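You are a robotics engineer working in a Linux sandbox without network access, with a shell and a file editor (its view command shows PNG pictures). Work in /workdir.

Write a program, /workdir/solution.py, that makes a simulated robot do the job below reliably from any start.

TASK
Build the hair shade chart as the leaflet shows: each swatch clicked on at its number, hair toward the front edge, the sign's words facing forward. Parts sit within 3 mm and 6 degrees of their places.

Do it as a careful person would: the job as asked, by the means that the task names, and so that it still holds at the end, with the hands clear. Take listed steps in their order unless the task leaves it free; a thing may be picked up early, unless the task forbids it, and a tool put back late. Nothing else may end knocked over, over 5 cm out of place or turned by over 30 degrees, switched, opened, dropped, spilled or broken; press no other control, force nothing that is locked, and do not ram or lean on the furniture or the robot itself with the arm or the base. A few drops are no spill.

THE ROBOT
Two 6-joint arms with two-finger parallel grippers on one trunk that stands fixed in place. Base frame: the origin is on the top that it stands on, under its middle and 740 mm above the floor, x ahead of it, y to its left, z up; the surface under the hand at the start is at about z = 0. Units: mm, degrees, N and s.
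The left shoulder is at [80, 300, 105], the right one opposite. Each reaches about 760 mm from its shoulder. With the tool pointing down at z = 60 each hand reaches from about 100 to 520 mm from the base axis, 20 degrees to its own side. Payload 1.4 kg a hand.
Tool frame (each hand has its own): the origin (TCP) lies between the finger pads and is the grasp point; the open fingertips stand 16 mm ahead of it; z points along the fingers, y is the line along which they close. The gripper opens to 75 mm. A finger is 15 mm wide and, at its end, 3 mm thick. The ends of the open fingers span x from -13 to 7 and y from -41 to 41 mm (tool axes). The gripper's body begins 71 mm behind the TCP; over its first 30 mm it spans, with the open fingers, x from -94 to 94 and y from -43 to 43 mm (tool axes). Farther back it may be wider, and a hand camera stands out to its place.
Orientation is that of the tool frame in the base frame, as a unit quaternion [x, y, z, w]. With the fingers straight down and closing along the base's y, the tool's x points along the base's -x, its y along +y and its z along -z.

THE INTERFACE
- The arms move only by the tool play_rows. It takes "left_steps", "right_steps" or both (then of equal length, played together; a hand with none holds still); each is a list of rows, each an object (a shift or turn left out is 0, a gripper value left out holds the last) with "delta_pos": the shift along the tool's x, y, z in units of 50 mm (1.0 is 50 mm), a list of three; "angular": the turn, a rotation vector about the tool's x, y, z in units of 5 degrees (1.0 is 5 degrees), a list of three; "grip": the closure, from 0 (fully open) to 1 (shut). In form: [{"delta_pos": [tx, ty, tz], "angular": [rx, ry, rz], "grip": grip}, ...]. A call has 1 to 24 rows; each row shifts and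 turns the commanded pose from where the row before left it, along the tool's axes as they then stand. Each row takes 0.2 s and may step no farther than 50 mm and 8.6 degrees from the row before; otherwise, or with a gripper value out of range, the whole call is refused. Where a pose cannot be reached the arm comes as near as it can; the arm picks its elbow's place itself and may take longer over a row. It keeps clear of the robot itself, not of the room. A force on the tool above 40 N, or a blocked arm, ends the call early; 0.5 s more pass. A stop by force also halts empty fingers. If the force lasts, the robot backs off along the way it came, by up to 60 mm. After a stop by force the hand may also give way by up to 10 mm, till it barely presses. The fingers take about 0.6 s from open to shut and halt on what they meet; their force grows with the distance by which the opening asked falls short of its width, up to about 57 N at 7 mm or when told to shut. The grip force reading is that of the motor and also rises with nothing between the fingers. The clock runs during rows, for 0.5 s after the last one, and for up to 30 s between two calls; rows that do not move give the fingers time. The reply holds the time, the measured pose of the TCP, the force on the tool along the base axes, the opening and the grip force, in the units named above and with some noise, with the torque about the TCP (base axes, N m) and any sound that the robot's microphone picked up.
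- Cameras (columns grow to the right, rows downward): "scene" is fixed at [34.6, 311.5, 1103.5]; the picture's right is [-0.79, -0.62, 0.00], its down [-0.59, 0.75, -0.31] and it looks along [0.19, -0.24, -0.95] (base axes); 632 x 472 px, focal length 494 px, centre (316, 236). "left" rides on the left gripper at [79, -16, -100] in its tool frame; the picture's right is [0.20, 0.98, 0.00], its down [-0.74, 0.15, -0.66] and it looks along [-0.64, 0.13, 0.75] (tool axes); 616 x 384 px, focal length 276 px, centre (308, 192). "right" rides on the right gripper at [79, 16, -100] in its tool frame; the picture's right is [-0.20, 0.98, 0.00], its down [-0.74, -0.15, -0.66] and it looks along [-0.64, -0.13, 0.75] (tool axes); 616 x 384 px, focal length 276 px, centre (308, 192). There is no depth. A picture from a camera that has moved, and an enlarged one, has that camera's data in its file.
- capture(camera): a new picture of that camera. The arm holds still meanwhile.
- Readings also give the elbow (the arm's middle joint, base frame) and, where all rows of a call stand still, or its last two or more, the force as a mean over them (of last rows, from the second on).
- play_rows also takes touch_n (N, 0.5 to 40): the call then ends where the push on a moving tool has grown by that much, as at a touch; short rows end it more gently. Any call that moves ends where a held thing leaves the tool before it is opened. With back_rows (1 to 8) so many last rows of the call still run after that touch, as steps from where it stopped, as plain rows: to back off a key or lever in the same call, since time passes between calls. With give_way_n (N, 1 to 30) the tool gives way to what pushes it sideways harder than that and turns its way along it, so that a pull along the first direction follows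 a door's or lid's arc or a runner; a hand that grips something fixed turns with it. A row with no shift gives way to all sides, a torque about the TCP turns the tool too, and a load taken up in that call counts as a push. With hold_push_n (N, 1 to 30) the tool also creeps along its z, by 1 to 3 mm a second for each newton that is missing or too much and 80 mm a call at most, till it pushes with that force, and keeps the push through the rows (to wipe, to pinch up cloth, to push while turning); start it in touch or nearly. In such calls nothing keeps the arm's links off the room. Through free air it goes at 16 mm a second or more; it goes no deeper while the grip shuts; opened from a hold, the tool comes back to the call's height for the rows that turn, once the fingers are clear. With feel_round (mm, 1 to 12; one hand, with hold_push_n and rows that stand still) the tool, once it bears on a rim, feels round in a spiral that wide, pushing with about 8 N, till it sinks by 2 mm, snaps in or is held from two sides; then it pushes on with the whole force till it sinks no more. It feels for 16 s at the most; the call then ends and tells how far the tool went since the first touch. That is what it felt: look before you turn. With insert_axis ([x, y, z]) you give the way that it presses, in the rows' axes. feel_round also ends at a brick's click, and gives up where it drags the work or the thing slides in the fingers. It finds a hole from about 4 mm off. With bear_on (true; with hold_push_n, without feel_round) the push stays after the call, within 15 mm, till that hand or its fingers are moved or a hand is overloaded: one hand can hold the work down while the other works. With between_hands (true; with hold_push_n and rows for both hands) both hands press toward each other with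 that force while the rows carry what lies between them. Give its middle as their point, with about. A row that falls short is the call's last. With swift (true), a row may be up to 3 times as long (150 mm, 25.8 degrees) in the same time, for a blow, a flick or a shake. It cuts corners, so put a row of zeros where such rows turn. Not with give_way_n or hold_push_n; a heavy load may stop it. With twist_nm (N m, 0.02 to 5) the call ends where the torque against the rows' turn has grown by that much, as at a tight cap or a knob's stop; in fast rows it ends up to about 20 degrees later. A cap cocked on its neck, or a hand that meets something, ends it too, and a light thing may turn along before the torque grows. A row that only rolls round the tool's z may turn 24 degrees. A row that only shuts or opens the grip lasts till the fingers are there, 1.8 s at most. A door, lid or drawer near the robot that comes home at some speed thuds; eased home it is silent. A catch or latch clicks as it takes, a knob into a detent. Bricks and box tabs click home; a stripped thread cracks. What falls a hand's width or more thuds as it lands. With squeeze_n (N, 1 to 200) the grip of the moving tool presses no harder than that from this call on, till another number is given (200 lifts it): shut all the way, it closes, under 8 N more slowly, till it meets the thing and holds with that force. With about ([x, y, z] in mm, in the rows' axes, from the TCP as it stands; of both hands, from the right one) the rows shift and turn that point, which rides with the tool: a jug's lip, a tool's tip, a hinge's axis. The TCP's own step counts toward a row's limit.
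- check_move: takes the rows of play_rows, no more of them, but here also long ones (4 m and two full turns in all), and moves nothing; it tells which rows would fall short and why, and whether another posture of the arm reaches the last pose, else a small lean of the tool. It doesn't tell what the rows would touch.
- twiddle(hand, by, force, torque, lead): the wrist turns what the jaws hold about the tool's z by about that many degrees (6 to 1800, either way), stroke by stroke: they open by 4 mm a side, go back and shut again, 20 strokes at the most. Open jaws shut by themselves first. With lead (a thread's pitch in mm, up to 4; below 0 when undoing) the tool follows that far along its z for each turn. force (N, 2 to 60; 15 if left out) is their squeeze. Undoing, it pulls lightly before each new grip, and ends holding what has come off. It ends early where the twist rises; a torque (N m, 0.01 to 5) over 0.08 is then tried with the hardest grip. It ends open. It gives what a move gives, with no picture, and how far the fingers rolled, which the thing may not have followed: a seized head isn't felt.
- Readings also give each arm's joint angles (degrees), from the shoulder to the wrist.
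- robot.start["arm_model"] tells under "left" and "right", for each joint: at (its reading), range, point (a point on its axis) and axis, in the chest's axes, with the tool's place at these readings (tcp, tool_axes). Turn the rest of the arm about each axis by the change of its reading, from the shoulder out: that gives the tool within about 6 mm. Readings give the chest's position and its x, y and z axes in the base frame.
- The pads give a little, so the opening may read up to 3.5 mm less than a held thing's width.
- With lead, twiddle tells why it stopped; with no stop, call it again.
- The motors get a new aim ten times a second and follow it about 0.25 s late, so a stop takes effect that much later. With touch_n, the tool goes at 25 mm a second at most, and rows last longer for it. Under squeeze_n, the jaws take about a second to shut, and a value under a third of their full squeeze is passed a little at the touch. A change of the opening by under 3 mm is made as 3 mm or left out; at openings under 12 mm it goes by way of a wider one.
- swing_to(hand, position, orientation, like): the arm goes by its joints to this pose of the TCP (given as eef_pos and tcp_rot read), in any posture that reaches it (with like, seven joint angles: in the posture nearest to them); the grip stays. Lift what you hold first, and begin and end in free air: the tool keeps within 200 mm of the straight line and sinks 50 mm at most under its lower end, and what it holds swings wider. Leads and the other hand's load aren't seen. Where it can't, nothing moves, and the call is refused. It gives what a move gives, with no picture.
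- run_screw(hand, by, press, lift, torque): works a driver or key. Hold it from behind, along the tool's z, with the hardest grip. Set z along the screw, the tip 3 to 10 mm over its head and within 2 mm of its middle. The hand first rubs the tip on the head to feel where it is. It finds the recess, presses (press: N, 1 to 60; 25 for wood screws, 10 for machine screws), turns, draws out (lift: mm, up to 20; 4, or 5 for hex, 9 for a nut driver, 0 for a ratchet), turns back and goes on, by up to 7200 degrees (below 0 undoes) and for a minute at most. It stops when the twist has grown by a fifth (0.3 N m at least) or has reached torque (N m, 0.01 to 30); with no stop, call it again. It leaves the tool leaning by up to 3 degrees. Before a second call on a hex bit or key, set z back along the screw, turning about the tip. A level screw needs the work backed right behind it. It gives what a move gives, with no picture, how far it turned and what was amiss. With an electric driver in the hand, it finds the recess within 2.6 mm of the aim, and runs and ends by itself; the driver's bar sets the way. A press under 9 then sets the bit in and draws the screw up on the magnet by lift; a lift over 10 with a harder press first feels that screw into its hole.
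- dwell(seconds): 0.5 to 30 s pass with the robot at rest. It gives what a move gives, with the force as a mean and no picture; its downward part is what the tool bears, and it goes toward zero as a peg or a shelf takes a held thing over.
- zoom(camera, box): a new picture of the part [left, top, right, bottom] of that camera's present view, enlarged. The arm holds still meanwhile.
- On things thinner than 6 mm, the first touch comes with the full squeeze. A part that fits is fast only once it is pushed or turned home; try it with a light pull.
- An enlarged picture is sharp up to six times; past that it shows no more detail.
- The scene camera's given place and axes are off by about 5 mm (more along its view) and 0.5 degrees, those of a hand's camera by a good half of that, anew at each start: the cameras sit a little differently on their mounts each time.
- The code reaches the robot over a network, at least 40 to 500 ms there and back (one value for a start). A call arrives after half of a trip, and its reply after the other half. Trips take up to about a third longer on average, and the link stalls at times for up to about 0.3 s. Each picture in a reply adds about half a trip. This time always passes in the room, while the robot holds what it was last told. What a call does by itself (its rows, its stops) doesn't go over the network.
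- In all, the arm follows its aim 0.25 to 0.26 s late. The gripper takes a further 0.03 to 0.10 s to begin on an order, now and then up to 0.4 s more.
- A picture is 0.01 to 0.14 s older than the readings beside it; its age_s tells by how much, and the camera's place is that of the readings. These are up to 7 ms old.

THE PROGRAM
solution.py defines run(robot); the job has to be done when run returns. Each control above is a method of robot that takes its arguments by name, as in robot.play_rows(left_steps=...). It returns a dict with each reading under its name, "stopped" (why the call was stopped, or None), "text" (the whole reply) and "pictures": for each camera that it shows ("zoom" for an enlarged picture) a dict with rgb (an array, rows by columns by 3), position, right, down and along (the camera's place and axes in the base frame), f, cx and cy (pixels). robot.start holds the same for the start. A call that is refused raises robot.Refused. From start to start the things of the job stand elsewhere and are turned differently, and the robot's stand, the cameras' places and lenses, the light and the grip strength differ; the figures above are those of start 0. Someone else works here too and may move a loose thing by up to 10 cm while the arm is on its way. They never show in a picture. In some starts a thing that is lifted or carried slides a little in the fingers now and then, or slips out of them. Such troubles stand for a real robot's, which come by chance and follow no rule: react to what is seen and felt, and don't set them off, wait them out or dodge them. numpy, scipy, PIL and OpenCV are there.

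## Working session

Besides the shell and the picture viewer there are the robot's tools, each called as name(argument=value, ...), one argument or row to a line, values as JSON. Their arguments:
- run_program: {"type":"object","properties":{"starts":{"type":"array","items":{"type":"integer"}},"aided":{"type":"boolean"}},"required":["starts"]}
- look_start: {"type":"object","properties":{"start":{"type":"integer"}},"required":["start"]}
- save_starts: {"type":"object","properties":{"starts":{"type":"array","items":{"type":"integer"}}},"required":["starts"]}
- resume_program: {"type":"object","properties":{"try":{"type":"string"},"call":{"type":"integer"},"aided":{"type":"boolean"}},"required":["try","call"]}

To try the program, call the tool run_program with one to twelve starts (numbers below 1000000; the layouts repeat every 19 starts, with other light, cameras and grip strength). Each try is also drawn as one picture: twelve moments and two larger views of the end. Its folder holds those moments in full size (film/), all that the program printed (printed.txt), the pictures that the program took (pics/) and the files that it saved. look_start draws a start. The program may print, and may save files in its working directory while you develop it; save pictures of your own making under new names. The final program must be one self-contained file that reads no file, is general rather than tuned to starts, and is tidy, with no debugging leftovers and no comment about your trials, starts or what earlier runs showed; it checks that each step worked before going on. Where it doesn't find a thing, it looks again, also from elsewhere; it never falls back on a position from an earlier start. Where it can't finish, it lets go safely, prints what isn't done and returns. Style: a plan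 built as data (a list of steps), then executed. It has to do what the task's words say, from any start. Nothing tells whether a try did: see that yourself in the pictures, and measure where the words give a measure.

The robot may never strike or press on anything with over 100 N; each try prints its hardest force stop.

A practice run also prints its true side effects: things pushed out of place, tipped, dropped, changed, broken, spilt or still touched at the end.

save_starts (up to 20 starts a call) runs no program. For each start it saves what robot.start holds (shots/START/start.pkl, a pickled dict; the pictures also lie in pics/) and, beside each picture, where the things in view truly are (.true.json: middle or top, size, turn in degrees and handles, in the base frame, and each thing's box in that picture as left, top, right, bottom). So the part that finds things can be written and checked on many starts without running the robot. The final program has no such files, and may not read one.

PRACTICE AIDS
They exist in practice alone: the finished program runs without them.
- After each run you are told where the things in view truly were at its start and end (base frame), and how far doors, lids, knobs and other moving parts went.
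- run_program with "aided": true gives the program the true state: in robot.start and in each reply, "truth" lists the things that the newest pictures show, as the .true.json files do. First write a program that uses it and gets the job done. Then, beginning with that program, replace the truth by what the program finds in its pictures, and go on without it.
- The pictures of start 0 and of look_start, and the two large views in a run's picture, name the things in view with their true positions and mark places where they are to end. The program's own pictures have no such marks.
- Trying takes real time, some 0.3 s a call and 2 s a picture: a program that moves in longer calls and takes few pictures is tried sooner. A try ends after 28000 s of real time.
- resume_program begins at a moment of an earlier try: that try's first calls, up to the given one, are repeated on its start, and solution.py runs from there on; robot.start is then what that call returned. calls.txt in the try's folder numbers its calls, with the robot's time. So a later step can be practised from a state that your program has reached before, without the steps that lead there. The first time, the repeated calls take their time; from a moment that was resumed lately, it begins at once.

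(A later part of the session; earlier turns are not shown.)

```bash
cd /workdir && cat src/g_plan.py
```

```text
# ---------------------------------------------------------------- what is where, and how to move it

ROBOT = Shape([], soft=[block(0, 0, 116, 116, 0, 70), block(0, 0, 80, 80, 0, 1000)]
              + [block(60, y, *size) for y in (-300, 300) for size in ((86, 44, 0, 150), (66, 66, 0, 150), (44, 86, 0, 150), (80, 210, 0, 20))])
HOLDER = Shape([], soft=[block(0, y, 30, 16, 0, 14) for y in (-70, 70)])
GRIPPER = Shape([], soft=[(-32, 8, -25, 25, -11, 16), (-62, 13, -37, 37, -40, -11), (-94, 16, -45, 45, -71, -40),
                          (-96, 110, -60, 60, -260, -71)])
HOVER, STAND_OFF = 30, 70


class World:
    def __init__(self, parts):
        self.base, self.leaflet, self.trays = Base("base"), Leaflet("leaflet"), [Tray("left tray"), Tray("right tray")]
        self.parts, self.things = parts, [self.base, *self.trays, self.leaflet, *parts]
        self.holder = []

    def shapes(self, things=None, without=None):
        return [(t.shape, t.T) for t in (self.things if things is None else things) if t.T is not None and t is not without]

    def loose(self):
        return [part for part in self.parts if not part.seated]

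    def doubtful(self):
        return [thing for thing in self.trays + self.loose() if thing.evidence < 0]

    def chart(self):
        return [self.base] + [part for part in self.parts if part.seated]

    def untangle(self):
        """Of two parts that seem to take up the same room, dismisses the less certain."""
        for weak, strong in itertools.combinations(sorted(self.loose(), key=lambda part: part.evidence), 2):
            if len(self.shapes([weak, strong])) == 2 and max(weak.share_within(strong), strong.share_within(weak)) > 0.15:
                weak.dismiss()

    def floor(self):
        return Relief(self.shapes(self.trays + self.chart()) + self.holder * bool(self.parts[-1].blunders))

    def relief(self, *without):
        return Relief(self.shapes([thing for thing in self.things if thing not in without]) + [(ROBOT, np.eye(4))] + self.holder)

    def seat(self, thing):
        return self.base.T @ thing.seat

    def in_place(self, thing):
        return thing.T is not None and (np.abs(to_twist(inv(self.seat(thing)) @ thing.T)) < (5.5, 5.5, 4, 7, 7, 7)).all()

    def way_in(self, thing):
        """The poses that a part passes on its way to its seat, from where it first hovers."""
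        poses = self.base.T @ np.concatenate([[thing.entry.start]] + [leg for leg, _ in thing.entry.legs])
        return [shift(-1 - thing.entry.in_front, 0, 10) @ poses[0], *poses]


class Grips:
    """Ways to hold a thing: the tool's poses in its frame, the widths between the fingers and what each costs."""

    def __init__(self, thing, skew):
        rows, askew = [], turned_about(PINCH, Rx(skew)) @ shift(z=-0.16 * abs(skew))
        for (point, axis, width, cost), sign, angle in itertools.product(thing.pinches, (1, -1), np.arange(0, 360, thing.grip_step)):
            y = sign * np.eye(3)[axis]
            z = rotv(y * np.radians(angle)) @ np.eye(3)[axis - 1]
            R = np.c_[np.cross(y, z), y, z]
            rows.append((pose(R, point - R @ PINCH) @ askew, width, cost + (skew / 9) ** 2))
        self.poses, self.widths, self.costs = map(np.array, zip(*rows))

    def rate(self, arm, T, others, relief):
        """What it costs an arm to hold the thing at a pose, and to reach some others, in each way; infinite where it can't."""
        cost = np.full(len(self.poses), np.inf)
        tools = T @ self.poses
        ok = np.flatnonzero((tools[:, 2, 2] < -0.3) & (np.abs(tools[:, 2, 1]) < 0.6))
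        near = np.clip(arm.chain.ik(pose(Ry(-15) @ DOWN, T[:3, 3])), *arm.chain.limits.T)
        q = arm.correction.readings(np.array([T, *others])[:, None] @ self.poses[ok], near)
        room, bend = arm.chain.room(q).min(0), q[..., 2].min(0) + arm.chain.kink
        strain = 0.08 * np.maximum(0, 8 - room) + np.maximum(0, 3 - bend / 12) ** 2
        ok, q, strain = ok[room > 2], q[0, room > 2], strain[room > 2]
        if not len(ok):
            return cost
        tools = tools[ok]
        fingers = finger_points(2) + np.multiply.outer(self.widths[ok] / 2, np.sign(finger_points(2)) * (0, 1, 0))
        fingers[:, 1::2, 1] += 3.5 * np.sign(fingers[:, 1::2, 1])
        fingers, body = app(tools, fingers), app(tools, BODY)
        tight, close, wide = (relief.clearance(fingers, margin) for margin in (1, 4, 10))
        shanks = fingers[:, finger_points(2)[:, 2] < -15]
        brushing = sum(fee * (relief.clearance(shanks, margin) < 3) for margin, fee in ((4, 2), (9, 1.4)))
        barely, above = (relief.clearance(body, margin) for margin in (1, 10))
        lever = norm((arm.chain.joints(q)[:, 2] - app(tools, PINCH[None])[:, 0])[:, :2])
        level_gaze = np.maximum(0, (tools @ arm.mount)[:, 2, 2] + 0.35)
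        value = (self.costs[ok] + 1.5 * level_gaze + strain + (lever / 190) ** 2 + 0.02 * np.maximum(0, q[:, 0] - 70)
                 + 0.25 * (close < 0) + 0.1 * (wide < 0) + brushing + 0.02 * np.clip(20 - above, 0, 20) + 4 * (above < 7))
        cost[ok] = np.where((tight > 0) & (barely > 4), value, np.inf)
        return cost


# Taking a thing with one arm and grip, and setting it down at a target, which is its seat if the move is final.
# If the target is in the air, the other hand then takes over with a move of its own.
Move = collections.namedtuple("Move", "cost thing arm grip width target final then", defaults=[None])


class Handling:
    """What it costs to take a thing, and to hold it elsewhere, with each arm and grip."""

    def __init__(self, world, arms, thing, ignoring=()):
        self.arms, self.thing, self.relief = arms, thing, world.relief(thing, *ignoring)
        self.skewed, self.seat = [Grips(thing, skew) for skew in thing.skews], world.seat(thing)
        corners = app(thing.T, thing.shape.corners)
        unsunk = shift(z=max(0, self.relief.under(corners).min() - corners[:, 2].min())) @ thing.T
        takings = np.array([self.rate(unsunk, skew=k) for k in range(len(self.skewed))])
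        self.taking, self.best_skew = takings.min(0), takings.argmin(0)
        self.seating = self.rate(self.seat, world.way_in(thing))
        self.hindrance = min(self.taking.min(), 10) + min(self.seating.min(), 10)
        for blunder in thing.blunders:
            alike = (self.skewed[0].poses[:, :3, :3] * blunder.grip[:3, :3]).sum((1, 2)) > 2.95
            self.taking += np.concatenate([(arm is blunder.arm) * (0.2 + 0.5 * alike) for arm in arms])

    def rate(self, T, others=None, skew=0):
        return np.concatenate([self.skewed[skew].rate(arm, T, others or [shift(z=HOVER) @ T], self.relief) for arm in self.arms])

    def resting(self, places):
        return np.array([self.rate(T) for T in places]).reshape(len(places), len(self.taking))

    def cheapest(self, targets, costs):
        """The best move, if there is any, to one of some targets, given what each arm and grip cost from there on."""
        costs = self.taking + costs
        if not np.isfinite(costs).any():
            return None
        row, column = np.unravel_index(costs.argmin(), costs.shape)
        grips = self.skewed[self.best_skew[column]]
        hand, k = divmod(column, len(grips.poses))
        return Move(costs.min(), self.thing, self.arms[hand], grips.poses[k], grips.widths[k], targets[row], targets[row] is self.seat)


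def headroom(thing, T, tool):
    """How far a tool at a thing must rise for its fingers to pass over it."""
    return max(HOVER, app(T, thing.shape.corners)[:, 2].max() - app(tool, PINCH)[2] + 16)


def resting_places(thing, rests, relief, middle):
    """Free, level poses, well within the table's ends, at which a thing can be set down to be taken anew, with their costs."""
    spots = grid(np.arange(110, 520, 12), np.arange(-520, 620, 12))
    level = relief.under(spots)
    anchors = np.r_[grid([130, 330], [-440, -170, 330, 480]), [(140, -40), (140, 70), (230, -140), (330, -300), thing.T[:2, 3]]]
    places, fees = [], []
    for stance, yaw in itertools.product(rests, range(0, 360, 20)):
        T = pose(Rz(yaw) @ stance)
        T[:3, 3] = -np.r_[app(T, thing.middle)[:2], app(T, thing.shape.corners)[:, 2].min()]
        size = thing.shape.hi - thing.shape.lo
        foot = app(T, grid(*(np.linspace(lo, lo + s, int(s / 16) + 2) for lo, s in zip(thing.shape.lo, size))))
        foot = spots[:, None] + foot[foot[:, 2] < 0.1, :2]
        free = ((relief.under(foot) == level[:, None]) & (relief.under(foot, 10) == level[:, None])).all(1) & (level < 8)
        free &= (np.abs(foot[..., 1] - middle[1]) < 510).all(1)
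        roomy = (relief.under(foot, 18) == level[:, None]).all(1)
        if free.any():
            for k in np.unique((norm(spots - anchors[:, None]) + 1e6 * ~free + 40 * ~roomy).argmin(1)):
                places.append(shift(*spots[k], level[k]) @ T)
                fees.append(thing.rest_fee + 0.1 * ~roomy[k] + 0.1 * (level[k] == 0) + norm(spots[k] - thing.T[:2, 3]) / 3000)
    return places, np.reshape(fees, (-1, 1))


def passing_move(ways):
    """A move that holds a thing out for the other hand, which comes from the side and takes it as its seat asks."""
    grips, moves = ways.skewed[0], []
    for (taker, seating), rank in itertools.product(zip(ways.arms, np.split(ways.seating, 2)), range(0, 32, 4)):
        k, side = seating.argsort()[rank], taker.chain.side
        then = Move(seating[k], ways.thing, taker, grips.poses[k], grips.widths[k], ways.seat, True)
        tools = [pose(Rz(side * yaw) @ Ry(pitch) @ Rz(roll), (300, side * y, 150))
                 for y, yaw, pitch, roll in itertools.product((0, 60), (45, 65, 85), (110, 125), (90, -90))]
        places = [tool @ inv(then.grip) for tool in tools if taker.chain.room(taker.angles(tool @ shift(z=-STAND_OFF))) > 6]
        apart = np.array([GRIPPER.distance(P).min() for P in app(inv(then.grip) @ grips.poses, np.vstack([finger_points(75), BODY]))])
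        crowding = np.concatenate([np.where((apart > 18) & (arm is not taker), 20 / np.maximum(apart, 1), np.inf) for arm in ways.arms])
        move = ways.cheapest(places, ways.resting(places) + crowding + then.cost)
        moves += [move._replace(then=then)] if move else []
    return min(moves, key=lambda move: move.cost, default=None)


def onward_move(world, arms, thing):
    """The first move of the cheapest way to a thing's seat, by way of resting places if need be."""
    ways = Handling(world, arms, thing)
    best = ways.cheapest([ways.seat], ways.seating[None])
    for rests, patience in (thing.rests[:1], 0.2), (thing.rests, 1.8):
        if best and best.cost < ways.taking.min() + thing.rest_fee + patience:
            break
        places, fees = resting_places(thing, rests, ways.relief, world.base.T[:3, 3])
        there, from_grip = ways.resting(places), ways.seating
        for _ in range(4):
            from_place = fees + (there + from_grip).min(1, keepdims=True)
            from_grip = np.minimum(from_grip, (there + from_place).min(0, initial=np.inf))
        best = ways.cheapest([ways.seat, *places], np.vstack([ways.seating, there + from_place]))
    return best or passing_move(ways)


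def clearing_move(world, arms, thing):
    """If loose parts are much in a thing's way, a move that sets aside the one that is most to blame."""
    def spot(part):
        return app(part.T, part.middle)

    def hindrance(ignoring):
        return Handling(world, arms, thing, ignoring).hindrance

    loose = [part for part in world.loose() if part.T is not None]
    near = [part for part in loose if part.small and part is not thing and not world.in_place(part)
            and norm(spot(part) - [spot(thing), world.seat(thing)[:3, 3]]).min() < 140]
    if not near or hindrance([]) < hindrance(near) + 1.3:
        return None
    for part in sorted(near, key=lambda part: hindrance([part]) - hindrance([other for other in near if other is not part]))[:2]:
        ways = Handling(world, arms, part)
        places, fees = resting_places(part, part.rests[:2], ways.relief, world.base.T[:3, 3])
        others = np.array([spot(other) for other in loose + [thing] * 2 if other is not part])
        crowding = [[2 * np.maximum(0, 1 - norm(others - app(T, part.middle)) / 150).sum()] for T in places]
        move = ways.cheapest(places, ways.resting(places) + fees + np.reshape(crowding, fees.shape))
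        if move and ways.taking.min() < hindrance([]) - hindrance(near) + 0.5:
            return move
    return None


def route(arm, goal, relief, width):
    """Joint angles to pass through, so that the hand and its load stay above everything on the way."""
    points = np.vstack([finger_points(arm.width), finger_points(width), BODY])
    if arm.held:
        points = np.vstack([points] + [app(arm.hold, coat(box, 0, 14)[:, :3]) for box in arm.held.shape.boxes])
    ends, (stand, offsets, rest) = np.array([arm.aim - arm.droop, goal]), arm.correction.errors(goal)

    def lack(start, end, margin, wanted):
        poses = stand @ arm.chain.fk(np.linspace(start, end, 40) + offsets) @ rest
        return max(0, (wanted - relief.clearance(app(poses, points), margin)).max())

    def raised(height):
        upright = arm.chain.ik(shift(z=height) @ arm.chain.fk(ends))
        return np.where(arm.chain.room(upright)[:, None] > 2, upright, ends - height / 7 * np.eye(6)[1])

    options = [ends, *map(raised, (15, 30, 50, 75, 110))]
    options += [ends + tuck * (REST - ends) * (0, 1, 1, 1, 1, 0) - rise * np.eye(6)[1] for tuck in (0.4, 1) for rise in (5, 15, 25)]
    arch = 13 * np.minimum(1, 0.3 + 3 * np.sin(np.linspace(0, np.pi, 40)))
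    faults = [lack(ends[0], up, 5, 0) + lack(up, over, 10, arch) + lack(over, goal, 5, 0) for up, over in options]
    best = np.argmin(faults + 0.3 * np.arange(len(options)))
    if best > 5 or faults[best] > 2: note("   ROUTE", arm.held and arm.held.name, best, np.array(faults), arm.chain.fk(ends)[:, :3, 3].ravel())  #D
    return [*options[best], goal]
```

```bash
cd /workdir && cat src/h_eyes.py
```

```text
# ---------------------------------------------------------------- looking


def around(point, radius):
    return np.clip(point[:2] + radius * np.array([[-1], [1]]), *TABLE)


class Eyes:
    """Keeps the world up to date from the scene camera and the hands' cameras."""

    def __init__(self, link, arms, world):
        self.link, self.arms, self.world = link, arms, world
        self.levelling, self.scene = None, None

    def scene_view(self):
        """An enlarged picture of the table from the scene camera, with the arms masked."""
        view = self.link.view("scene", zoom=3)
        if self.levelling is not None:
            view.T = self.levelling @ view.T
        for arm in self.arms:
            arm.mask(view, arm.q)
        return view.around(grid(*TABLE.T, [0, 80]))

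    def find(self, view, thing, area):
        """Looks for a better sighting of something that stands on the bare table."""
        seen = search(view, thing, area, Relief([]), self.world.shapes(self.world.parts), keep=15)
        note("  find", thing.name, seen.T[:3, 3], round(yaw_of(seen.T)), round(tilt_of(seen.T)), np.array([seen.paint, seen.edges, seen.shown, seen.evidence]))  #D
        if seen.evidence > thing.evidence:
            thing.seen_at(seen)

    def find_base(self, view, area):
        base = self.world.base
        base.evidence = UNSEEN
        self.find(view, base, area)
        if base.evidence == UNSEEN:
            raise Setback("the base is not to be seen")

    def find_doubtful(self, view, area):
        """Looks for all that is in doubt: the trays first, since the parts lie on them."""
        world = self.world
        for tray, side in zip(world.trays, (330, -330)):
            place = app(world.base.T, (0, side, 0))
            if tray.evidence < 0 and area[0, 1] < place[1] < area[1, 1]:
                self.find(view, tray, around(place, 200))
        self.hunt(view, [part for part in world.parts if part in world.doubtful()], area)

    def hunt(self, view, parts, area):
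        """Looks for better sightings of some parts. Each is masked for the rest of the search: the best first, the plain posts last."""
        world, floor, sightings = self.world, self.world.floor(), dict.fromkeys(parts)
        known = [part for part in world.parts if part not in parts and part.evidence >= 0]
        misleading = (Swatch, Post) if all(isinstance(part, (Post, Sign)) for part in parts) else (Swatch, Post, Sign, Leaflet)
        view = view.without(world.shapes([thing for thing in [world.leaflet, *known] if isinstance(thing, misleading)]))
        while sightings:
            sightings = {part: seen or search(view, part, area, floor, world.shapes(known)) for part, seen in sightings.items()}
            part = max(sightings, key=lambda part: (not isinstance(part, Post), sightings[part].evidence))
            seen = sightings.pop(part)
            note("  hunt", part.name, seen.T[:3, 3], round(yaw_of(seen.T)), round(tilt_of(seen.T)), np.array([seen.paint, seen.edges, seen.marks, seen.evidence]))  #D
            if seen.evidence > part.evidence:
                part.clues = []
                part.seen_at(seen)
            if seen.evidence >= 0 and isinstance(part, misleading):
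                view = view.without(world.shapes([part]))
                for other, rival in sightings.items():
                    if not view.shows(view.project(app(rival.T, other.shape.boxes.mean(2)))).all():
                        sightings[other] = None if gap(rival.T, seen.T)[0] < 100 else rival
        world.untangle()

    def review(self, view):
        """Refits the trays and loose parts of which a hand has a good view, and dismisses those that it doesn't show."""
        world = self.world
        for thing in world.trays + world.loose():
            if thing.T is None or unit(view.T[:3, 3] - thing.T[:3, 3])[2] < 0.7 or view.shows(view.project(thing.core())).mean() < 0.6:
                continue
            standing = [part for part in world.parts if not isinstance(part, Strip) or thing in world.trays]
            seen = Sighting(view, thing, thing.T, (2, 2, 0, 0, 0, 1.5), world.shapes(standing, thing))
            note("  review", thing.name, seen.fit.twist, np.array([seen.paint, seen.edges, seen.marks, seen.shown]), thing.T[:3, 3])  #D
            if seen.score < thing.disproof and seen.shown > 0.35:
                thing.dismiss()
            elif seen.evidence > thing.evidence:
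                thing.seen_at(seen)

    def confirm(self, view, thing):
        """Whether the scene camera shows a thing, or shows it as well as before. A loose thing's pose follows if it has crept."""
        seen = Sighting(view, thing, thing.T, (2, 2, 0, 0, 0, 1.5), self.world.shapes(self.world.parts, thing))
        note("  confirm", thing.name, seen.fit.twist, np.array([seen.paint, seen.edges, seen.marks]))  #D
        (T, score), thing.glimpse = thing.glimpse, (thing.T, seen.score)
        there = seen.score > (thing.proof_seated if thing.seated else thing.proof - 0.15)
        if there and not thing.seated and max(gap(seen.T, thing.T)) > 2.5:
            thing.T = seen.T
        return there or max(gap(T, thing.T)) < 5 and seen.score > score - 0.2

    def check_chart(self, view):
        """Follows the base if it has moved, and takes back the seats of parts that aren't seen in them."""
        world, base = self.world, self.world.base
        near, far = (fit([view], world.shapes(world.chart()), base.T, (reach, reach, 0, 0, 0, turn), tries=tries)
                     for reach, turn, tries in ((3, 1, 1500), (55, 10, 40000)))
        note("  chart", near.twist, round(near.score, 2), near.count, far.twist, round(far.score, 2))  #D
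        base.T = (far if far.score > near.score + 0.1 else near).move @ base.T
        for part in world.chart()[1:]:
            part.T = world.seat(part)
        for part in world.chart()[1:]:
            part.seated = self.confirm(view, part)

    def hideout(self, arm):
        """The joint angles at which an arm hides least of the table from the scene camera."""
        def hidden(q):
            view = View(self.link.robot.start["pictures"]["scene"])
            arm.mask(view, q)
            crowded = norm(arm.chain.fk(q)[:3, 3] - view.T[:3, 3]) < 300
            return np.round(crowded - view.shows(view.project(grid(*np.linspace((170, -450), (550, 530), 25).T, [0]))).mean(), 2)

        return min(HIDEOUTS, key=hidden)

    def level(self, view):
        """Finds the base, and corrects the scene camera's height and tilt by its known size."""
        base, eye = self.world.base, shift(*view.T[:3, 3])
        self.find_base(view, TABLE)
        ray = unit((base.T - eye)[:3, 3])
        seen = max((Sighting(view, base, shift(*depth * ray) @ base.T, (2, 2, 2, 0.4, 0.4, 0.7)) for depth in range(-45, 46, 3)),
                   key=lambda seen: seen.edges)
        error = to_twist(inv(eye) @ seen.T @ inv(base.T) @ eye) * (0, 0, 1, 1, 1, 0)
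        note("  level", error)  #D
        self.levelling = eye @ inv(eye @ from_twist(error))
        view.T = self.levelling @ view.T
        self.find_base(view, around(base.T[:3, 3], 130))
        self.find(view, self.world.leaflet, around(app(base.T, (265, 0, 0)), (40, 160)))

    def survey(self):
        """Finds everything from the scene camera."""
        world, view = self.world, self.scene_view()
        (self.level if self.levelling is None else self.check_chart)(view)
        for thing in world.trays + [part for part in world.loose() if not world.in_place(part)]:
            if thing.T is not None and not self.confirm(view, thing):
                thing.evidence = min(thing.evidence, -0.05)
        self.find_doubtful(view, TABLE)
        self.scene = view.around(grid(*TABLE.T, [0]))
        snap("survey", self.scene, world.shapes())  #D

    def roughly_align(self, view, tool, doubt):
        """The tool's pose at which its camera's picture agrees best with the scene camera's."""
        rng = np.random.default_rng(0)
        uv = rng.uniform(20, view.size - 20, (1500, 2))
        P = view.onto(uv[view.shows(uv)], 10)
        P = P[app(inv(view.T), P)[:, 2] > 0]
        P[:, 2] = self.world.relief().under(P)
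        P = P[(P[:, 2] < 30) & ((P[:, :2] > TABLE[0]) & (P[:, :2] < TABLE[1])).all(1) & self.scene.shows(self.scene.project(P))]
        root = np.linalg.cholesky(doubt)

        def misses(x, known, seen):
            uv = view.project(app(tool @ inv(from_twist(root @ x)) @ inv(tool), P))
            seen = view.colours(uv, seen)
            return np.r_[((seen - seen.mean(0)) / seen.std() - (known - known.mean(0)) / known.std()).ravel(), x]

        def slopes(x, *pair):
            return np.array([misses(x + d, *pair) - misses(x - d, *pair) for d in 0.03 * np.eye(6)]).T / 0.06

        seeds = [np.zeros(6), *rng.normal(size=(300, 6))]
        for blur in (8, 4, 2):
            known, seen = (cv2.GaussianBlur(v.soft, (0, 0), blur * v.f / np.median(norm(P - v.T[:3, 3]))) for v in (self.scene, view))
            pair = self.scene.colours(self.scene.project(P), known), seen
            seeds = sorted(seeds, key=lambda x: np.abs(misses(x, *pair)).sum())[:blur // 2]
            seeds = [least_squares(misses, x, slopes, args=pair, loss="cauchy", f_scale=0.4, max_nfev=15).x for x in seeds]
        note("  rough", root @ seeds[0])  #D
        return tool @ from_twist(root @ seeds[0])

    def look(self, arm, at_chart=False):
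        """Takes a picture with a hand's camera, and learns from known things in it where the hand truly is."""
        arm.fix = np.eye(4)
        view, tool, doubt = arm.view(), arm.tool, arm.correction.doubt(arm.q)
        for other in self.arms:
            if other.held and other is not arm:
                other.mask(view, other.q)
        sigma = np.sqrt(np.diag(doubt)) + (0.8, 0.8, 0.8, 0.2, 0.2, 0.2)
        rough = norm(sigma[:3]) > 9 or norm(sigma[3:]) > 2.5
        if rough:
            tool = self.roughly_align(view, tool, doubt)
            view.T, sigma = tool @ arm.mount, np.minimum(sigma, (3, 3, 3, 0.8, 0.8, 0.8))
        behind = view.without([(arm.held.shape, tool @ arm.hold)] if arm.held else [], 3)
        landmarks = self.world.chart() if at_chart else self.world.things
        others = self.world.shapes([part for part in self.world.parts if part not in landmarks], arm.held)
        for widen in (1, 2.5):
            found = fit([behind], self.world.shapes(landmarks, arm.held), tool, widen * sigma, others, int(600 * widen ** 2), 3)
            note("  look", arm.hand, at_chart, found.twist, "sigma", widen * sigma, round(found.score, 2), found.count)  #D
            view.placed = found.score > (0.45 if rough else 0.3) + 1 / np.sqrt(found.count + 1)
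            if view.placed:
                tool = inv(found.move) @ tool
                arm.correction.learn(arm.q, tool, found.cov)
                arm.fix = inv(arm.correction.tool(arm.q)) @ tool
                break
        view.T = arm.tool @ arm.mount
        return view

    def examine(self, view, thing):
        """Refines a loose thing's pose from a hand's view, or finds it nearby. It may prove to be another of its kind."""
        world, floor, believed = self.world, self.world.floor(), thing.T
        record("lying", self, view, thing)  #D
        outline = app(believed, thing.shape.corners)
        sink, lean = (0.8, 1) if np.ptp(np.r_[floor.under(outline), floor.under(outline, 4)]) < 1 else (2.5, 3)
        sigma, others = np.array([2.5, 2.5, sink, lean, lean, 2.5]), world.shapes([world.base] + world.parts, thing)
        thing.evidence = UNSEEN
        for widen, sharp in ((1, 0.56), (2.2, 0.7)):
            seen = Sighting(view, thing, believed, widen * sigma, others, tries=int(1000 * widen))
            note("  lying", thing.name, seen.fit.twist, np.array([seen.paint, seen.edges, seen.marks]))  #D
            if seen.edges + 0.25 * seen.evidence > sharp:
                kin = [part for part in world.loose() if type(part) is type(thing)]
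                likest = max(kin, key=lambda part: sum(seen.looks_like(part)) + 0.15 * (part is thing))
                likest.seen_at(seen)
                likest.evidence = 0
                break
        else:
            thing.dismiss()
        snap("lying", view, world.shapes(without=thing), [(thing.shape, seen.T)])  #D
        if thing.small and (thing.evidence < 0 or gap(believed, seen.T)[0] > 5):
            self.hunt(view, [thing], around(believed[:3, 3], 130))
        if thing.evidence == UNSEEN:
            thing.lose()
        if thing.evidence < 0:
            raise Setback("it is not where it seemed to be")

    def in_hand(self, view, arm):
        """Refines how the held thing sits between the fingers, where it may have slid."""
        thing, tool = arm.held, arm.tool
        record("held", self, view, thing, arm)  #D
        T, axes = tool @ arm.first_hold, tool @ shift(*PINCH)
        seen = Sighting(view, thing, T, (1.5, 0.5, 1, 0.4, 1, 0.4), axes=axes)
        note("  in hand", thing.name, seen.fit.twist, np.array([seen.paint, seen.edges, seen.marks]))  #D
        if seen.edges < 0.62:
            slid = Sighting(view, thing, T, (5, 0.5, 5, 0.5, 12, 0.5), axes=axes, tries=1500)
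            note("  slid?", thing.name, slid.fit.twist, np.array([slid.paint, slid.edges, slid.marks]))  #D
            if slid.score > seen.score + (0.15 if thing.small else 0.09):
                seen, arm.first_hold = slid, inv(tool) @ slid.T
                note("  SLID")  #D
        snap("held", view, self.world.shapes(without=thing), [(thing.shape, seen.T)])  #D
        if seen.edges < 0.35:
            raise Setback("it is not seen between the fingers")
        arm.hold = inv(tool) @ seen.T
        spy(arm, "held")  #D
```

```bash
cd /workdir && cat src/i_job.py; cat dev/wrap.py
```

```text
# ---------------------------------------------------------------- the job

LOOKOUTS = np.array([(30, -10, 75, 80, 90, 90), (50, 25, 75, 70, 100, -50), (45, 5, 100, 62, 90, 30),
                     (0, -25, 90, 80, 90, 90), (-15, 5, 60, 80, 90, 90)], float)
PRESS_FORCES, SETBACK_EFFORT = (24, 33), 3


class Builder:
    def __init__(self, robot, parts):
        self.link, self.world = Link(robot), World(parts)
        self.arms = [Arm(self.link, hand) for hand in ("left", "right")]
        self.eyes = Eyes(self.link, self.arms, self.world)
        self.stale = self.upset = False

    # Moving about

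    def sweep(self, arm, goal, width=None):
        """Moves an arm to some joint angles, over whatever is in the way."""
        arm.anchor()
        arm.fix = np.eye(4)
        corners = route(arm, goal, self.world.relief(arm.held), width or arm.width)
        arm.play([*arm.paced(corners, 0.7 if arm.held else 1), goal], width)

    def clear_away(self, but=None):
        for arm in self.arms:
            if arm is not but and arm.q[0] > REST[0] + 5:
                self.sweep(arm, REST)

    def travel(self, arm, T, width=None):
        self.clear_away(but=arm)
        arm.fix = np.eye(4)
        self.sweep(arm, arm.angles(T), width)

    # Looking

    def survey(self):
        """Swings both arms out of the scene camera's sight and finds everything."""
        aside = np.r_[-90, REST[1:]]
        for arm in self.arms:
            self.sweep(arm, aside)
            arm.play(arm.paced([self.eyes.hideout(arm)], 1))
        try:
            self.eyes.survey()
        finally:
            for arm in self.arms:
                arm.play(arm.paced([aside, REST], 1))
                arm.anchored = None
        self.stale = False

    def look_around(self, wanted):
        """Looks from the hands, from one lookout after the other, for as long as more is wanted."""
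        for arm, q in itertools.product(reversed(self.arms), LOOKOUTS):
            if wanted():
                self.clear_away(but=arm)
                self.sweep(arm, q, 75)
                view = self.eyes.look(arm)
                snap("cal", view, self.world.shapes())  #D
                if view.placed:
                    self.eyes.review(view)
                if view.placed and self.world.doubtful() and view.T[2, 3] > 300:
                    self.eyes.find_doubtful(arm.view(zoom=1.875), around(view.T[:3, 3], 340))

    def get_ready(self):
        """Finds everything. Looking from all lookouts also teaches where the hands truly are."""
        self.survey()
        self.look_around(lambda: True)
        self.look_around(self.world.doubtful)
        sign = self.world.parts[-1]
        if sign.T is not None:
            self.world.holder = [(HOLDER, shift(z=-sign.T[2, 3]) @ sign.T)]

    def sight(self, arm):
        """Where the held part is over the chart, by a fresh picture."""
        view = self.eyes.look(arm, at_chart=True)
        if not view.placed:
            raise Setback("the chart is not where it was")
        self.eyes.in_hand(view, arm)

    # Handling a part

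    def approach(self, thing, move):
        """Hovers over a thing and tells whether it lies as the move expects."""
        expected, tool = thing.T, thing.T @ move.grip
        self.travel(move.arm, shift(z=headroom(thing, thing.T, tool)) @ tool, max(move.width + 13, 45))
        self.eyes.examine(self.eyes.look(move.arm), thing)
        return max(gap(expected, thing.T)) < 8

    def close_on(self, thing, move):
        """Shuts the fingers on a thing, which comes square between them."""
        arm = move.arm
        arm.grip(0)
        note("  width", arm.width)  #D
        if not max(move.width - 5.5, 1.5) < arm.width < move.width + 2:
            raise Setback("the fingers missed it")
        hold, pinch, axis = inv(arm.tool) @ thing.T, app(move.grip, PINCH), np.abs(move.grip[:3, 1]).argmax()
        squared = rotv(np.cross(hold[:3, axis] * np.sign(hold[1, axis]), (0, 1, 0))) @ hold[:3, :3]
        arm.hold = arm.first_hold = pose(squared, app(hold, pinch) * (1, 0, 1) - squared @ pinch)
        arm.held, arm.taken_at = thing, thing.refuge(move.width)
        thing.clicked = False
        spy(arm, "grip")  #D

    def pick(self, thing, move):
        """Takes a thing and lifts it. For the edges of a flat one, the fingertips go right down."""
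        arm, T, relief = move.arm, thing.T @ move.grip, self.world.relief(thing)
        T[2, 3] += max(0, 3.2 - relief.clearance(app(T, finger_points(move.width + 2)), 0))
        arm.settle(shift(z=headroom(thing, thing.T, T) - 10) @ T, T, width=move.width + 13)
        if gap(arm.tool, T)[0] > 2:
            arm.settle(T)
        if move.width == EDGE_TO_EDGE:
            arm.play(arm.shaken(arm.angles(shift(z=-5.5) @ T))[2:])
        self.close_on(thing, move)
        lifted = shift(z=np.clip(8 - relief.clearance(app(thing.T, thing.shape.corners), 0), HOVER, 65)) @ arm.tool
        arm.play(arm.straight([lifted, shift(-thing.berth * move.final) @ lifted], 0.25))

    def let_go(self, arm, rest=None):
        """Opens the fingers with the arm relaxed, and lifts them clear. The part comes to lie as high and level as its rest."""
        thing, rise = arm.held, HOVER
        if thing:
            thing.T, arm.held = arm.tool @ arm.hold, None
            if rest is not None:
                thing.T = pose(rest[:3, :3], np.r_[thing.T[:2, 3], rest[2, 3]])
            rise = headroom(thing, thing.T, arm.tool)
        arm.play([arm.q] * 3, min(arm.width + 13, 75))
        arm.glide(shift(z=rise) @ arm.tool)

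    def put_down(self, thing, move):
        arm = move.arm
        self.travel(arm, shift(z=20) @ move.target @ inv(arm.hold))
        self.eyes.in_hand(self.eyes.look(arm), arm)
        arm.play(arm.straight([shift(z=z) @ move.target @ inv(arm.hold) for z in (12, -2)], 0.2))
        self.let_go(arm, move.target)

    def pass_on(self, thing, move):
        """Holds a thing out for the other hand, which takes it on to its seat. Whichever hand ends up empty draws back."""
        giver, taker, grip = move.arm, move.then.arm, move.then.grip
        self.travel(giver, move.target @ inv(giver.hold))
        self.eyes.in_hand(self.eyes.look(giver), giver)
        thing.T = giver.tool @ giver.hold
        self.sweep(taker, taker.angles(thing.T @ grip @ shift(z=-STAND_OFF)), 35)
        try:
            for z in (-35, 0):
                self.eyes.examine(self.eyes.look(taker), thing)
                taker.settle(thing.T @ grip @ shift(z=z - 25), thing.T @ grip @ shift(z=z))
            self.close_on(thing, move.then)
            giver.held = None
        finally:
            empty, width = (taker, 35) if giver.held else (giver, 75)
            empty.anchor()
            empty.play([empty.q] * 3, width)
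            empty.glide(empty.tool @ shift(z=-45))
        self.insert(thing, move.then)

    def aim(self, arm, entry, start):
        """Brings the held part to the start of its way in."""
        lifted, tool = shift(z=max(0, -arm.misses(entry.probes, start)[:, 2].min())) @ arm.tool, start @ inv(arm.hold)
        arm.settle(lifted, shift(-entry.in_front) @ tool, tool)
        self.sight(arm)
        for _ in range(4):
            miss, tool = arm.misses(entry.probes, start), start @ inv(arm.hold)
            note("  aim", miss)  #D
            if miss[:, 2].min() > 4:
                arm.glide(shift(-entry.in_front, 0, 3) @ arm.tool)
                arm.glide(shift(-entry.in_front) @ tool)
            elif (np.abs(miss[:, :2]) < entry.within).all():
                break
            arm.settle(tool)

    def lead(self, arm, entry, way):
        """Leads the held part through some poses, and tells how far above its seat it ends."""
        way = way @ inv(arm.hold)
        arm.play([*arm.straight(way, entry.speed), *arm.shaken(arm.angles(way[-1]))[2:]])
        note("  DOWN", arm.misses(entry.probes, self.world.seat(arm.held)), arm.reading("wrist_force"))  #D
        return arm.misses(entry.probes, self.world.seat(arm.held))[:, 2].max()

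    def enter(self, arm, entry):
        """Leads the held part along its way in, again and again till it has gone in."""
        for nudge in entry.nudges:
            base = self.world.base.T @ shift(*nudge)
            self.aim(arm, entry, base @ entry.start)
            if all(self.lead(arm, entry, base @ way) < height for way, height in entry.legs):
                return
        raise Setback("it does not go in")

    def insert(self, thing, move):
        arm = move.arm
        self.travel(arm, self.world.way_in(thing)[0] @ inv(arm.hold))
        self.sight(arm)
        self.enter(arm, thing.entry)
        self.let_go(arm)
        thing.T = move.target
        self.eyes.examine(self.eyes.look(arm, at_chart=True), thing)
        note("  RESULT", thing.name, to_twist(inv(move.target) @ thing.T))  #D

    def press_home(self, thing, move):
        """Presses on a swatch's clip with the shut fingertips till it is heard to click."""
        arm, R = move.arm, (self.world.seat(thing) @ move.grip)[:3, :3]
        tip, top = np.array([1 - np.clip(30 * R[2, 0], -3, 3), 0, 16]), app(self.world.seat(thing), (0, 0, thing.shape.hi[2]))
        above, touching, clear = (pose(R, top + (0, 0, z) - R @ tip) for z in (5, -2.5, 18))
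        for force in PRESS_FORCES:
            arm.settle(above, width=0)
            pressing = arm.angles(touching) + np.outer([0.15, 0.4, 0.7, 0.92, 1, 1, 0.7, 0.35, 0.1], arm.push(np.array([0, 0, -force]), top))
            arm.play([*arm.straight([touching], 0.1), *pressing, *map(arm.angles, (touching, above, clear))])
            note("  pressed", force, thing.clicked)  #D
            if thing.clicked:
                return

    def take_back(self, arm):
        """Returns what a hand still holds to where it was taken. Tried for a second time, it leaves that undone."""
        thing, origin, arm.taken_at = arm.held, arm.taken_at, None
        arm.grip(0)
        if arm.width < 1.5:
            arm.held = None
            thing.lose()
        elif origin is not None:
            arm.glide(shift(z=max(0, 95 - app(arm.tool @ arm.hold, thing.shape.corners)[:, 2].min())) @ arm.tool)
            self.travel(arm, shift(z=HOVER) @ origin @ inv(arm.hold))
            self.eyes.look(arm)
            arm.glide(origin @ inv(arm.hold), 0.15)
            self.let_go(arm, origin)

    def recover(self):
        """After a setback, brings both hands into free air and empty."""
        for arm in self.arms if self.upset else ():
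            arm.anchor()
            if arm.held:
                self.take_back(arm)
            if arm.held or self.world.relief().clearance(app(arm.tool, finger_points(arm.width)), 10) < 5:
                self.let_go(arm)
        self.upset = False

    def take_stock(self):
        self.recover()
        if self.stale:
            self.survey()

    # Following the plan

    def choose_move(self, thing):
        checkpoint(self, thing.name)  #D
        if thing.T is None or thing.blunders:
            self.look_around(lambda: thing.evidence < 0)
        if thing.T is None:
            raise Setback("it is not to be seen")
        move = clearing_move(self.world, self.arms, thing) or onward_move(self.world, self.arms, thing)
        if move is None:
            raise Setback("no hand can take it")
        note(" move", move.arm.hand, round(move.cost, 2), move.final, "ASIDE " + move.thing.name if move.thing is not thing else "", move.target[:3, 3], round(yaw_of(move.target)), round(tilt_of(move.target)), "grip", move.grip[:3, 2], app(move.grip, PINCH))  #D
        return move

    def make(self, thing, move):
        if not self.approach(thing, move):
            return
        if not self.world.in_place(thing) or thing.stuck and not thing.clicked:
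            self.pick(thing, move)
            (self.insert if move.final else self.pass_on if move.then else self.put_down)(thing, move)
        if self.world.in_place(thing):
            if thing.clicks and not thing.clicked:
                self.press_home(thing, move)
            thing.T, thing.stuck = self.world.seat(thing), thing.clicks and not thing.clicked
            thing.seated = not thing.stuck

    def advance(self, thing):
        """Takes a part one move nearer to its seat. Till it is through, the move counts as one that went wrong."""
        move = self.choose_move(thing)
        self.link.work = move.thing
        move.thing.blunders.append(move)
        self.make(move.thing, move)
        move.thing.blunders.pop()

    def attempt(self, action, *arguments):
        try:
            action(*arguments)
            return True
        except Setback as trouble:
            print("Setback:", trouble)
            note("SETBACK", trouble)  #D
            self.upset = self.stale = True
            return False

    def carry_out(self, plan, patience):
        """Always works on the plan's first part that isn't in its seat. After each step or setback, everything is looked over."""
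        while any(self.attempt(self.take_stock) for _ in range(3)):
            due = [(step, part) for step in plan for part in step.parts
                   if not part.seated and part.effort < patience and all(need.seated for need in step.needs)]
            if not due:
                return
            step, part = due[0]
            part.effort += 1 if self.attempt(self.advance, part) else SETBACK_EFFORT
            self.stale |= all(part.seated for part in step.parts)

    def finish(self):
        """Leaves both hands empty and clear."""
        for action in (self.recover, self.recover, self.clear_away):
            self.attempt(action)


Step = collections.namedtuple("Step", "parts needs")


def make_plan():
    """The leaflet's steps in their order: the parts to fit, and those that must be in place for it."""
    strips, posts = {row: Strip(row) for row in CHART}, [Post("left post", 1), Post("right post", -1)]
    return [Step(list(strips.values()), needs=[]),
            *(Step([Swatch(row, column) for column in range(len(COLUMNS))], needs=[strips[row]]) for row in CHART),
            Step(posts, needs=[]),
            Step([Sign("sign")], needs=posts)]


def run(robot):
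    plan = make_plan()
    builder = Builder(robot, [part for step in plan for part in step.parts])
    builder.plan = plan  #D
    if any(builder.attempt(builder.get_ready) for _ in range(2)):
        for patience in (13, 28):
            builder.carry_out(plan, patience)
    builder.finish()
    undone = [part.name for part in builder.world.loose()]
    print("Not done: " + ", ".join(undone) if undone else "The shade chart is built.")
    checkpoint(builder, "end")  #D


# ---- development harness
import os, pickle, time, traceback, glob, io
np.set_printoptions(precision=2, suppress=True, linewidth=200)
_S = dict(n=0, t=0, t0=time.time(), out=None)
def note(*a):
    if _S['out'] is None: _S['out'] = open('out.txt', 'w')
    _S['out'].write('%d %.0f ' % (_S['n'], _S['t']) + ' '.join(' '.join(str(x).split()) if isinstance(x, np.ndarray) else str(x) for x in a) + '\n'); _S['out'].flush()
def called(name, arguments, reply):
    _S['n'] += 1; _S['t'] = reply.get('t', _S['t'])
    extra = {k: v for k, v in reply.items() if not k.startswith(('left', 'right', 'chest', 'stopped in', 'stops so')) and k not in ('t', 'text', 'pictures') and v}
    if extra and (name not in ('capture', 'zoom') or 'heard' in extra): note('   !!', extra)
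    if name in ('capture', 'zoom'):
        os.makedirs('my', exist_ok=True); k = 'zoom' if name == 'zoom' else arguments['camera']; p = reply['pictures'][k]; f = 'my/%04d_%s' % (_S['n'], k)
        cv2.imwrite(f + '.png', np.ascontiguousarray(np.asarray(p['rgb'], np.uint8)[:, :, ::-1]), [cv2.IMWRITE_PNG_COMPRESSION, 1])
        __import__('json').dump({a: np.asarray(b).tolist() for a, b in p.items() if a != 'rgb'}, open(f + '.json', 'w'))
    if _S['n'] == 1: pickle.dump(_S['robot'].start, open('start.pkl', 'wb'))
    with open('log.pkl', 'ab') as f: pickle.dump((_S['n'], name, arguments, {k: v for k, v in reply.items() if k != 'pictures'}), f)
def snap(tag, v, parts, more=()):
    im = v.rgb.copy()
    for ps, bl, col in ((parts, more, (0, 255, 0)), (more, (), (255, 0, 255))):
        if ps:
            uv = v.project(v.outline(ps, bl)[0])
            for u in uv[v.shows(uv)]: cv2.circle(im, tuple(int(x) for x in np.rint(u * 16)), 8, col, -1, cv2.LINE_AA, 4)
    cv2.imwrite('s%04d_%s.jpg' % (_S['n'], tag), im[:, :, ::-1])
def record(kind, eyes, view, thing, arm=None):
    with open('sights.pkl', 'ab') as f: pickle.dump(dict(kind=kind, n=_S['n'], VT=view.T, covered=cv2.imencode('.png', view.covered)[1], name=thing.name, world={t.name: (t.T, t.seated) for t in eyes.world.things}, tool=arm and arm.tool, first=arm and arm.first_hold), f)
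def spy(arm, tag):
    if _S.get('spy'):
        Q = app(inv(arm.mount), PINCH + (0, 0, 6)); c = np.round(Q[:2] / Q[2] * 276 + (308, 192)); arm.link.call('zoom', camera=arm.hand, box=np.r_[c - (102.5, 64), c + (102.5, 64)].tolist())
        with open('spy.pkl', 'ab') as f: pickle.dump(dict(tag=tag, n=_S['n'], name=arm.held.name, hand=arm.hand, mount=arm.mount, tool=arm.tool, hold=arm.hold, first=arm.first_hold, width=arm.width), f)
class _P(pickle.Pickler):
    def persistent_id(s, o):
        if o is _S.get('robot', _S): return 'robot'
        if isinstance(o, type) and globals().get(o.__name__) is o and o.__name__ != 'Rotation': return o.__name__
class _U(pickle.Unpickler):
    def persistent_load(s, k): return _S.get('robot') if k == 'robot' else globals()[k]
def checkpoint(b, tag):
    note('== CHECKPOINT', tag, 'real %.0f cpu %.0f rss %d' % (time.time() - _S['t0'], time.process_time(), __import__('resource').getrusage(0).ru_maxrss/1024))
    sc = b.eyes.scene
    if sc is not None and not os.path.exists('scene.pkl'):
        c = copy.copy(sc); c.soft = None; c._edge_maps = None; c._likeness = {}; c.rgb = cv2.imencode('.jpg', sc.rgb, [1, 97])[1]; _P(open('scene.pkl', 'wb')).dump(c)
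    b.eyes.scene = None
    kept = [t.clues for t in b.world.things]
    for t in b.world.things:
        if t.seated or not isinstance(t, Post): t.clues = []
        for v, _ in t.clues: v._edge_maps = None; v._likeness = {}
    with open('c%04d.pkl' % _S['n'], 'wb') as f: _P(f).dump(b)
    b.eyes.scene = sc
    for t, c in zip(b.world.things, kept): t.clues = c
def restore(d, n):
    b = _U(open('%s/c%04d.pkl' % (d, n), 'rb')).load()
    c = b.eyes.scene = _U(open(d + '/scene.pkl', 'rb')).load(); c.rgb = cv2.imdecode(c.rgb, 1); c.soft = cv2.GaussianBlur(c.rgb.astype(np.float32), (0, 0), 0.7)
    for old, new in zip(b.world.parts, [p for s in make_plan() for p in s.parts]):
        for k, v in vars(new).items():
            if k in ('entry', 'paint') or not hasattr(old, k): setattr(old, k, v)
    w = b.world
    if not hasattr(w, 'holder'): w.holder = w.fixtures[1:]
    return b
cv2.setNumThreads(1)
```

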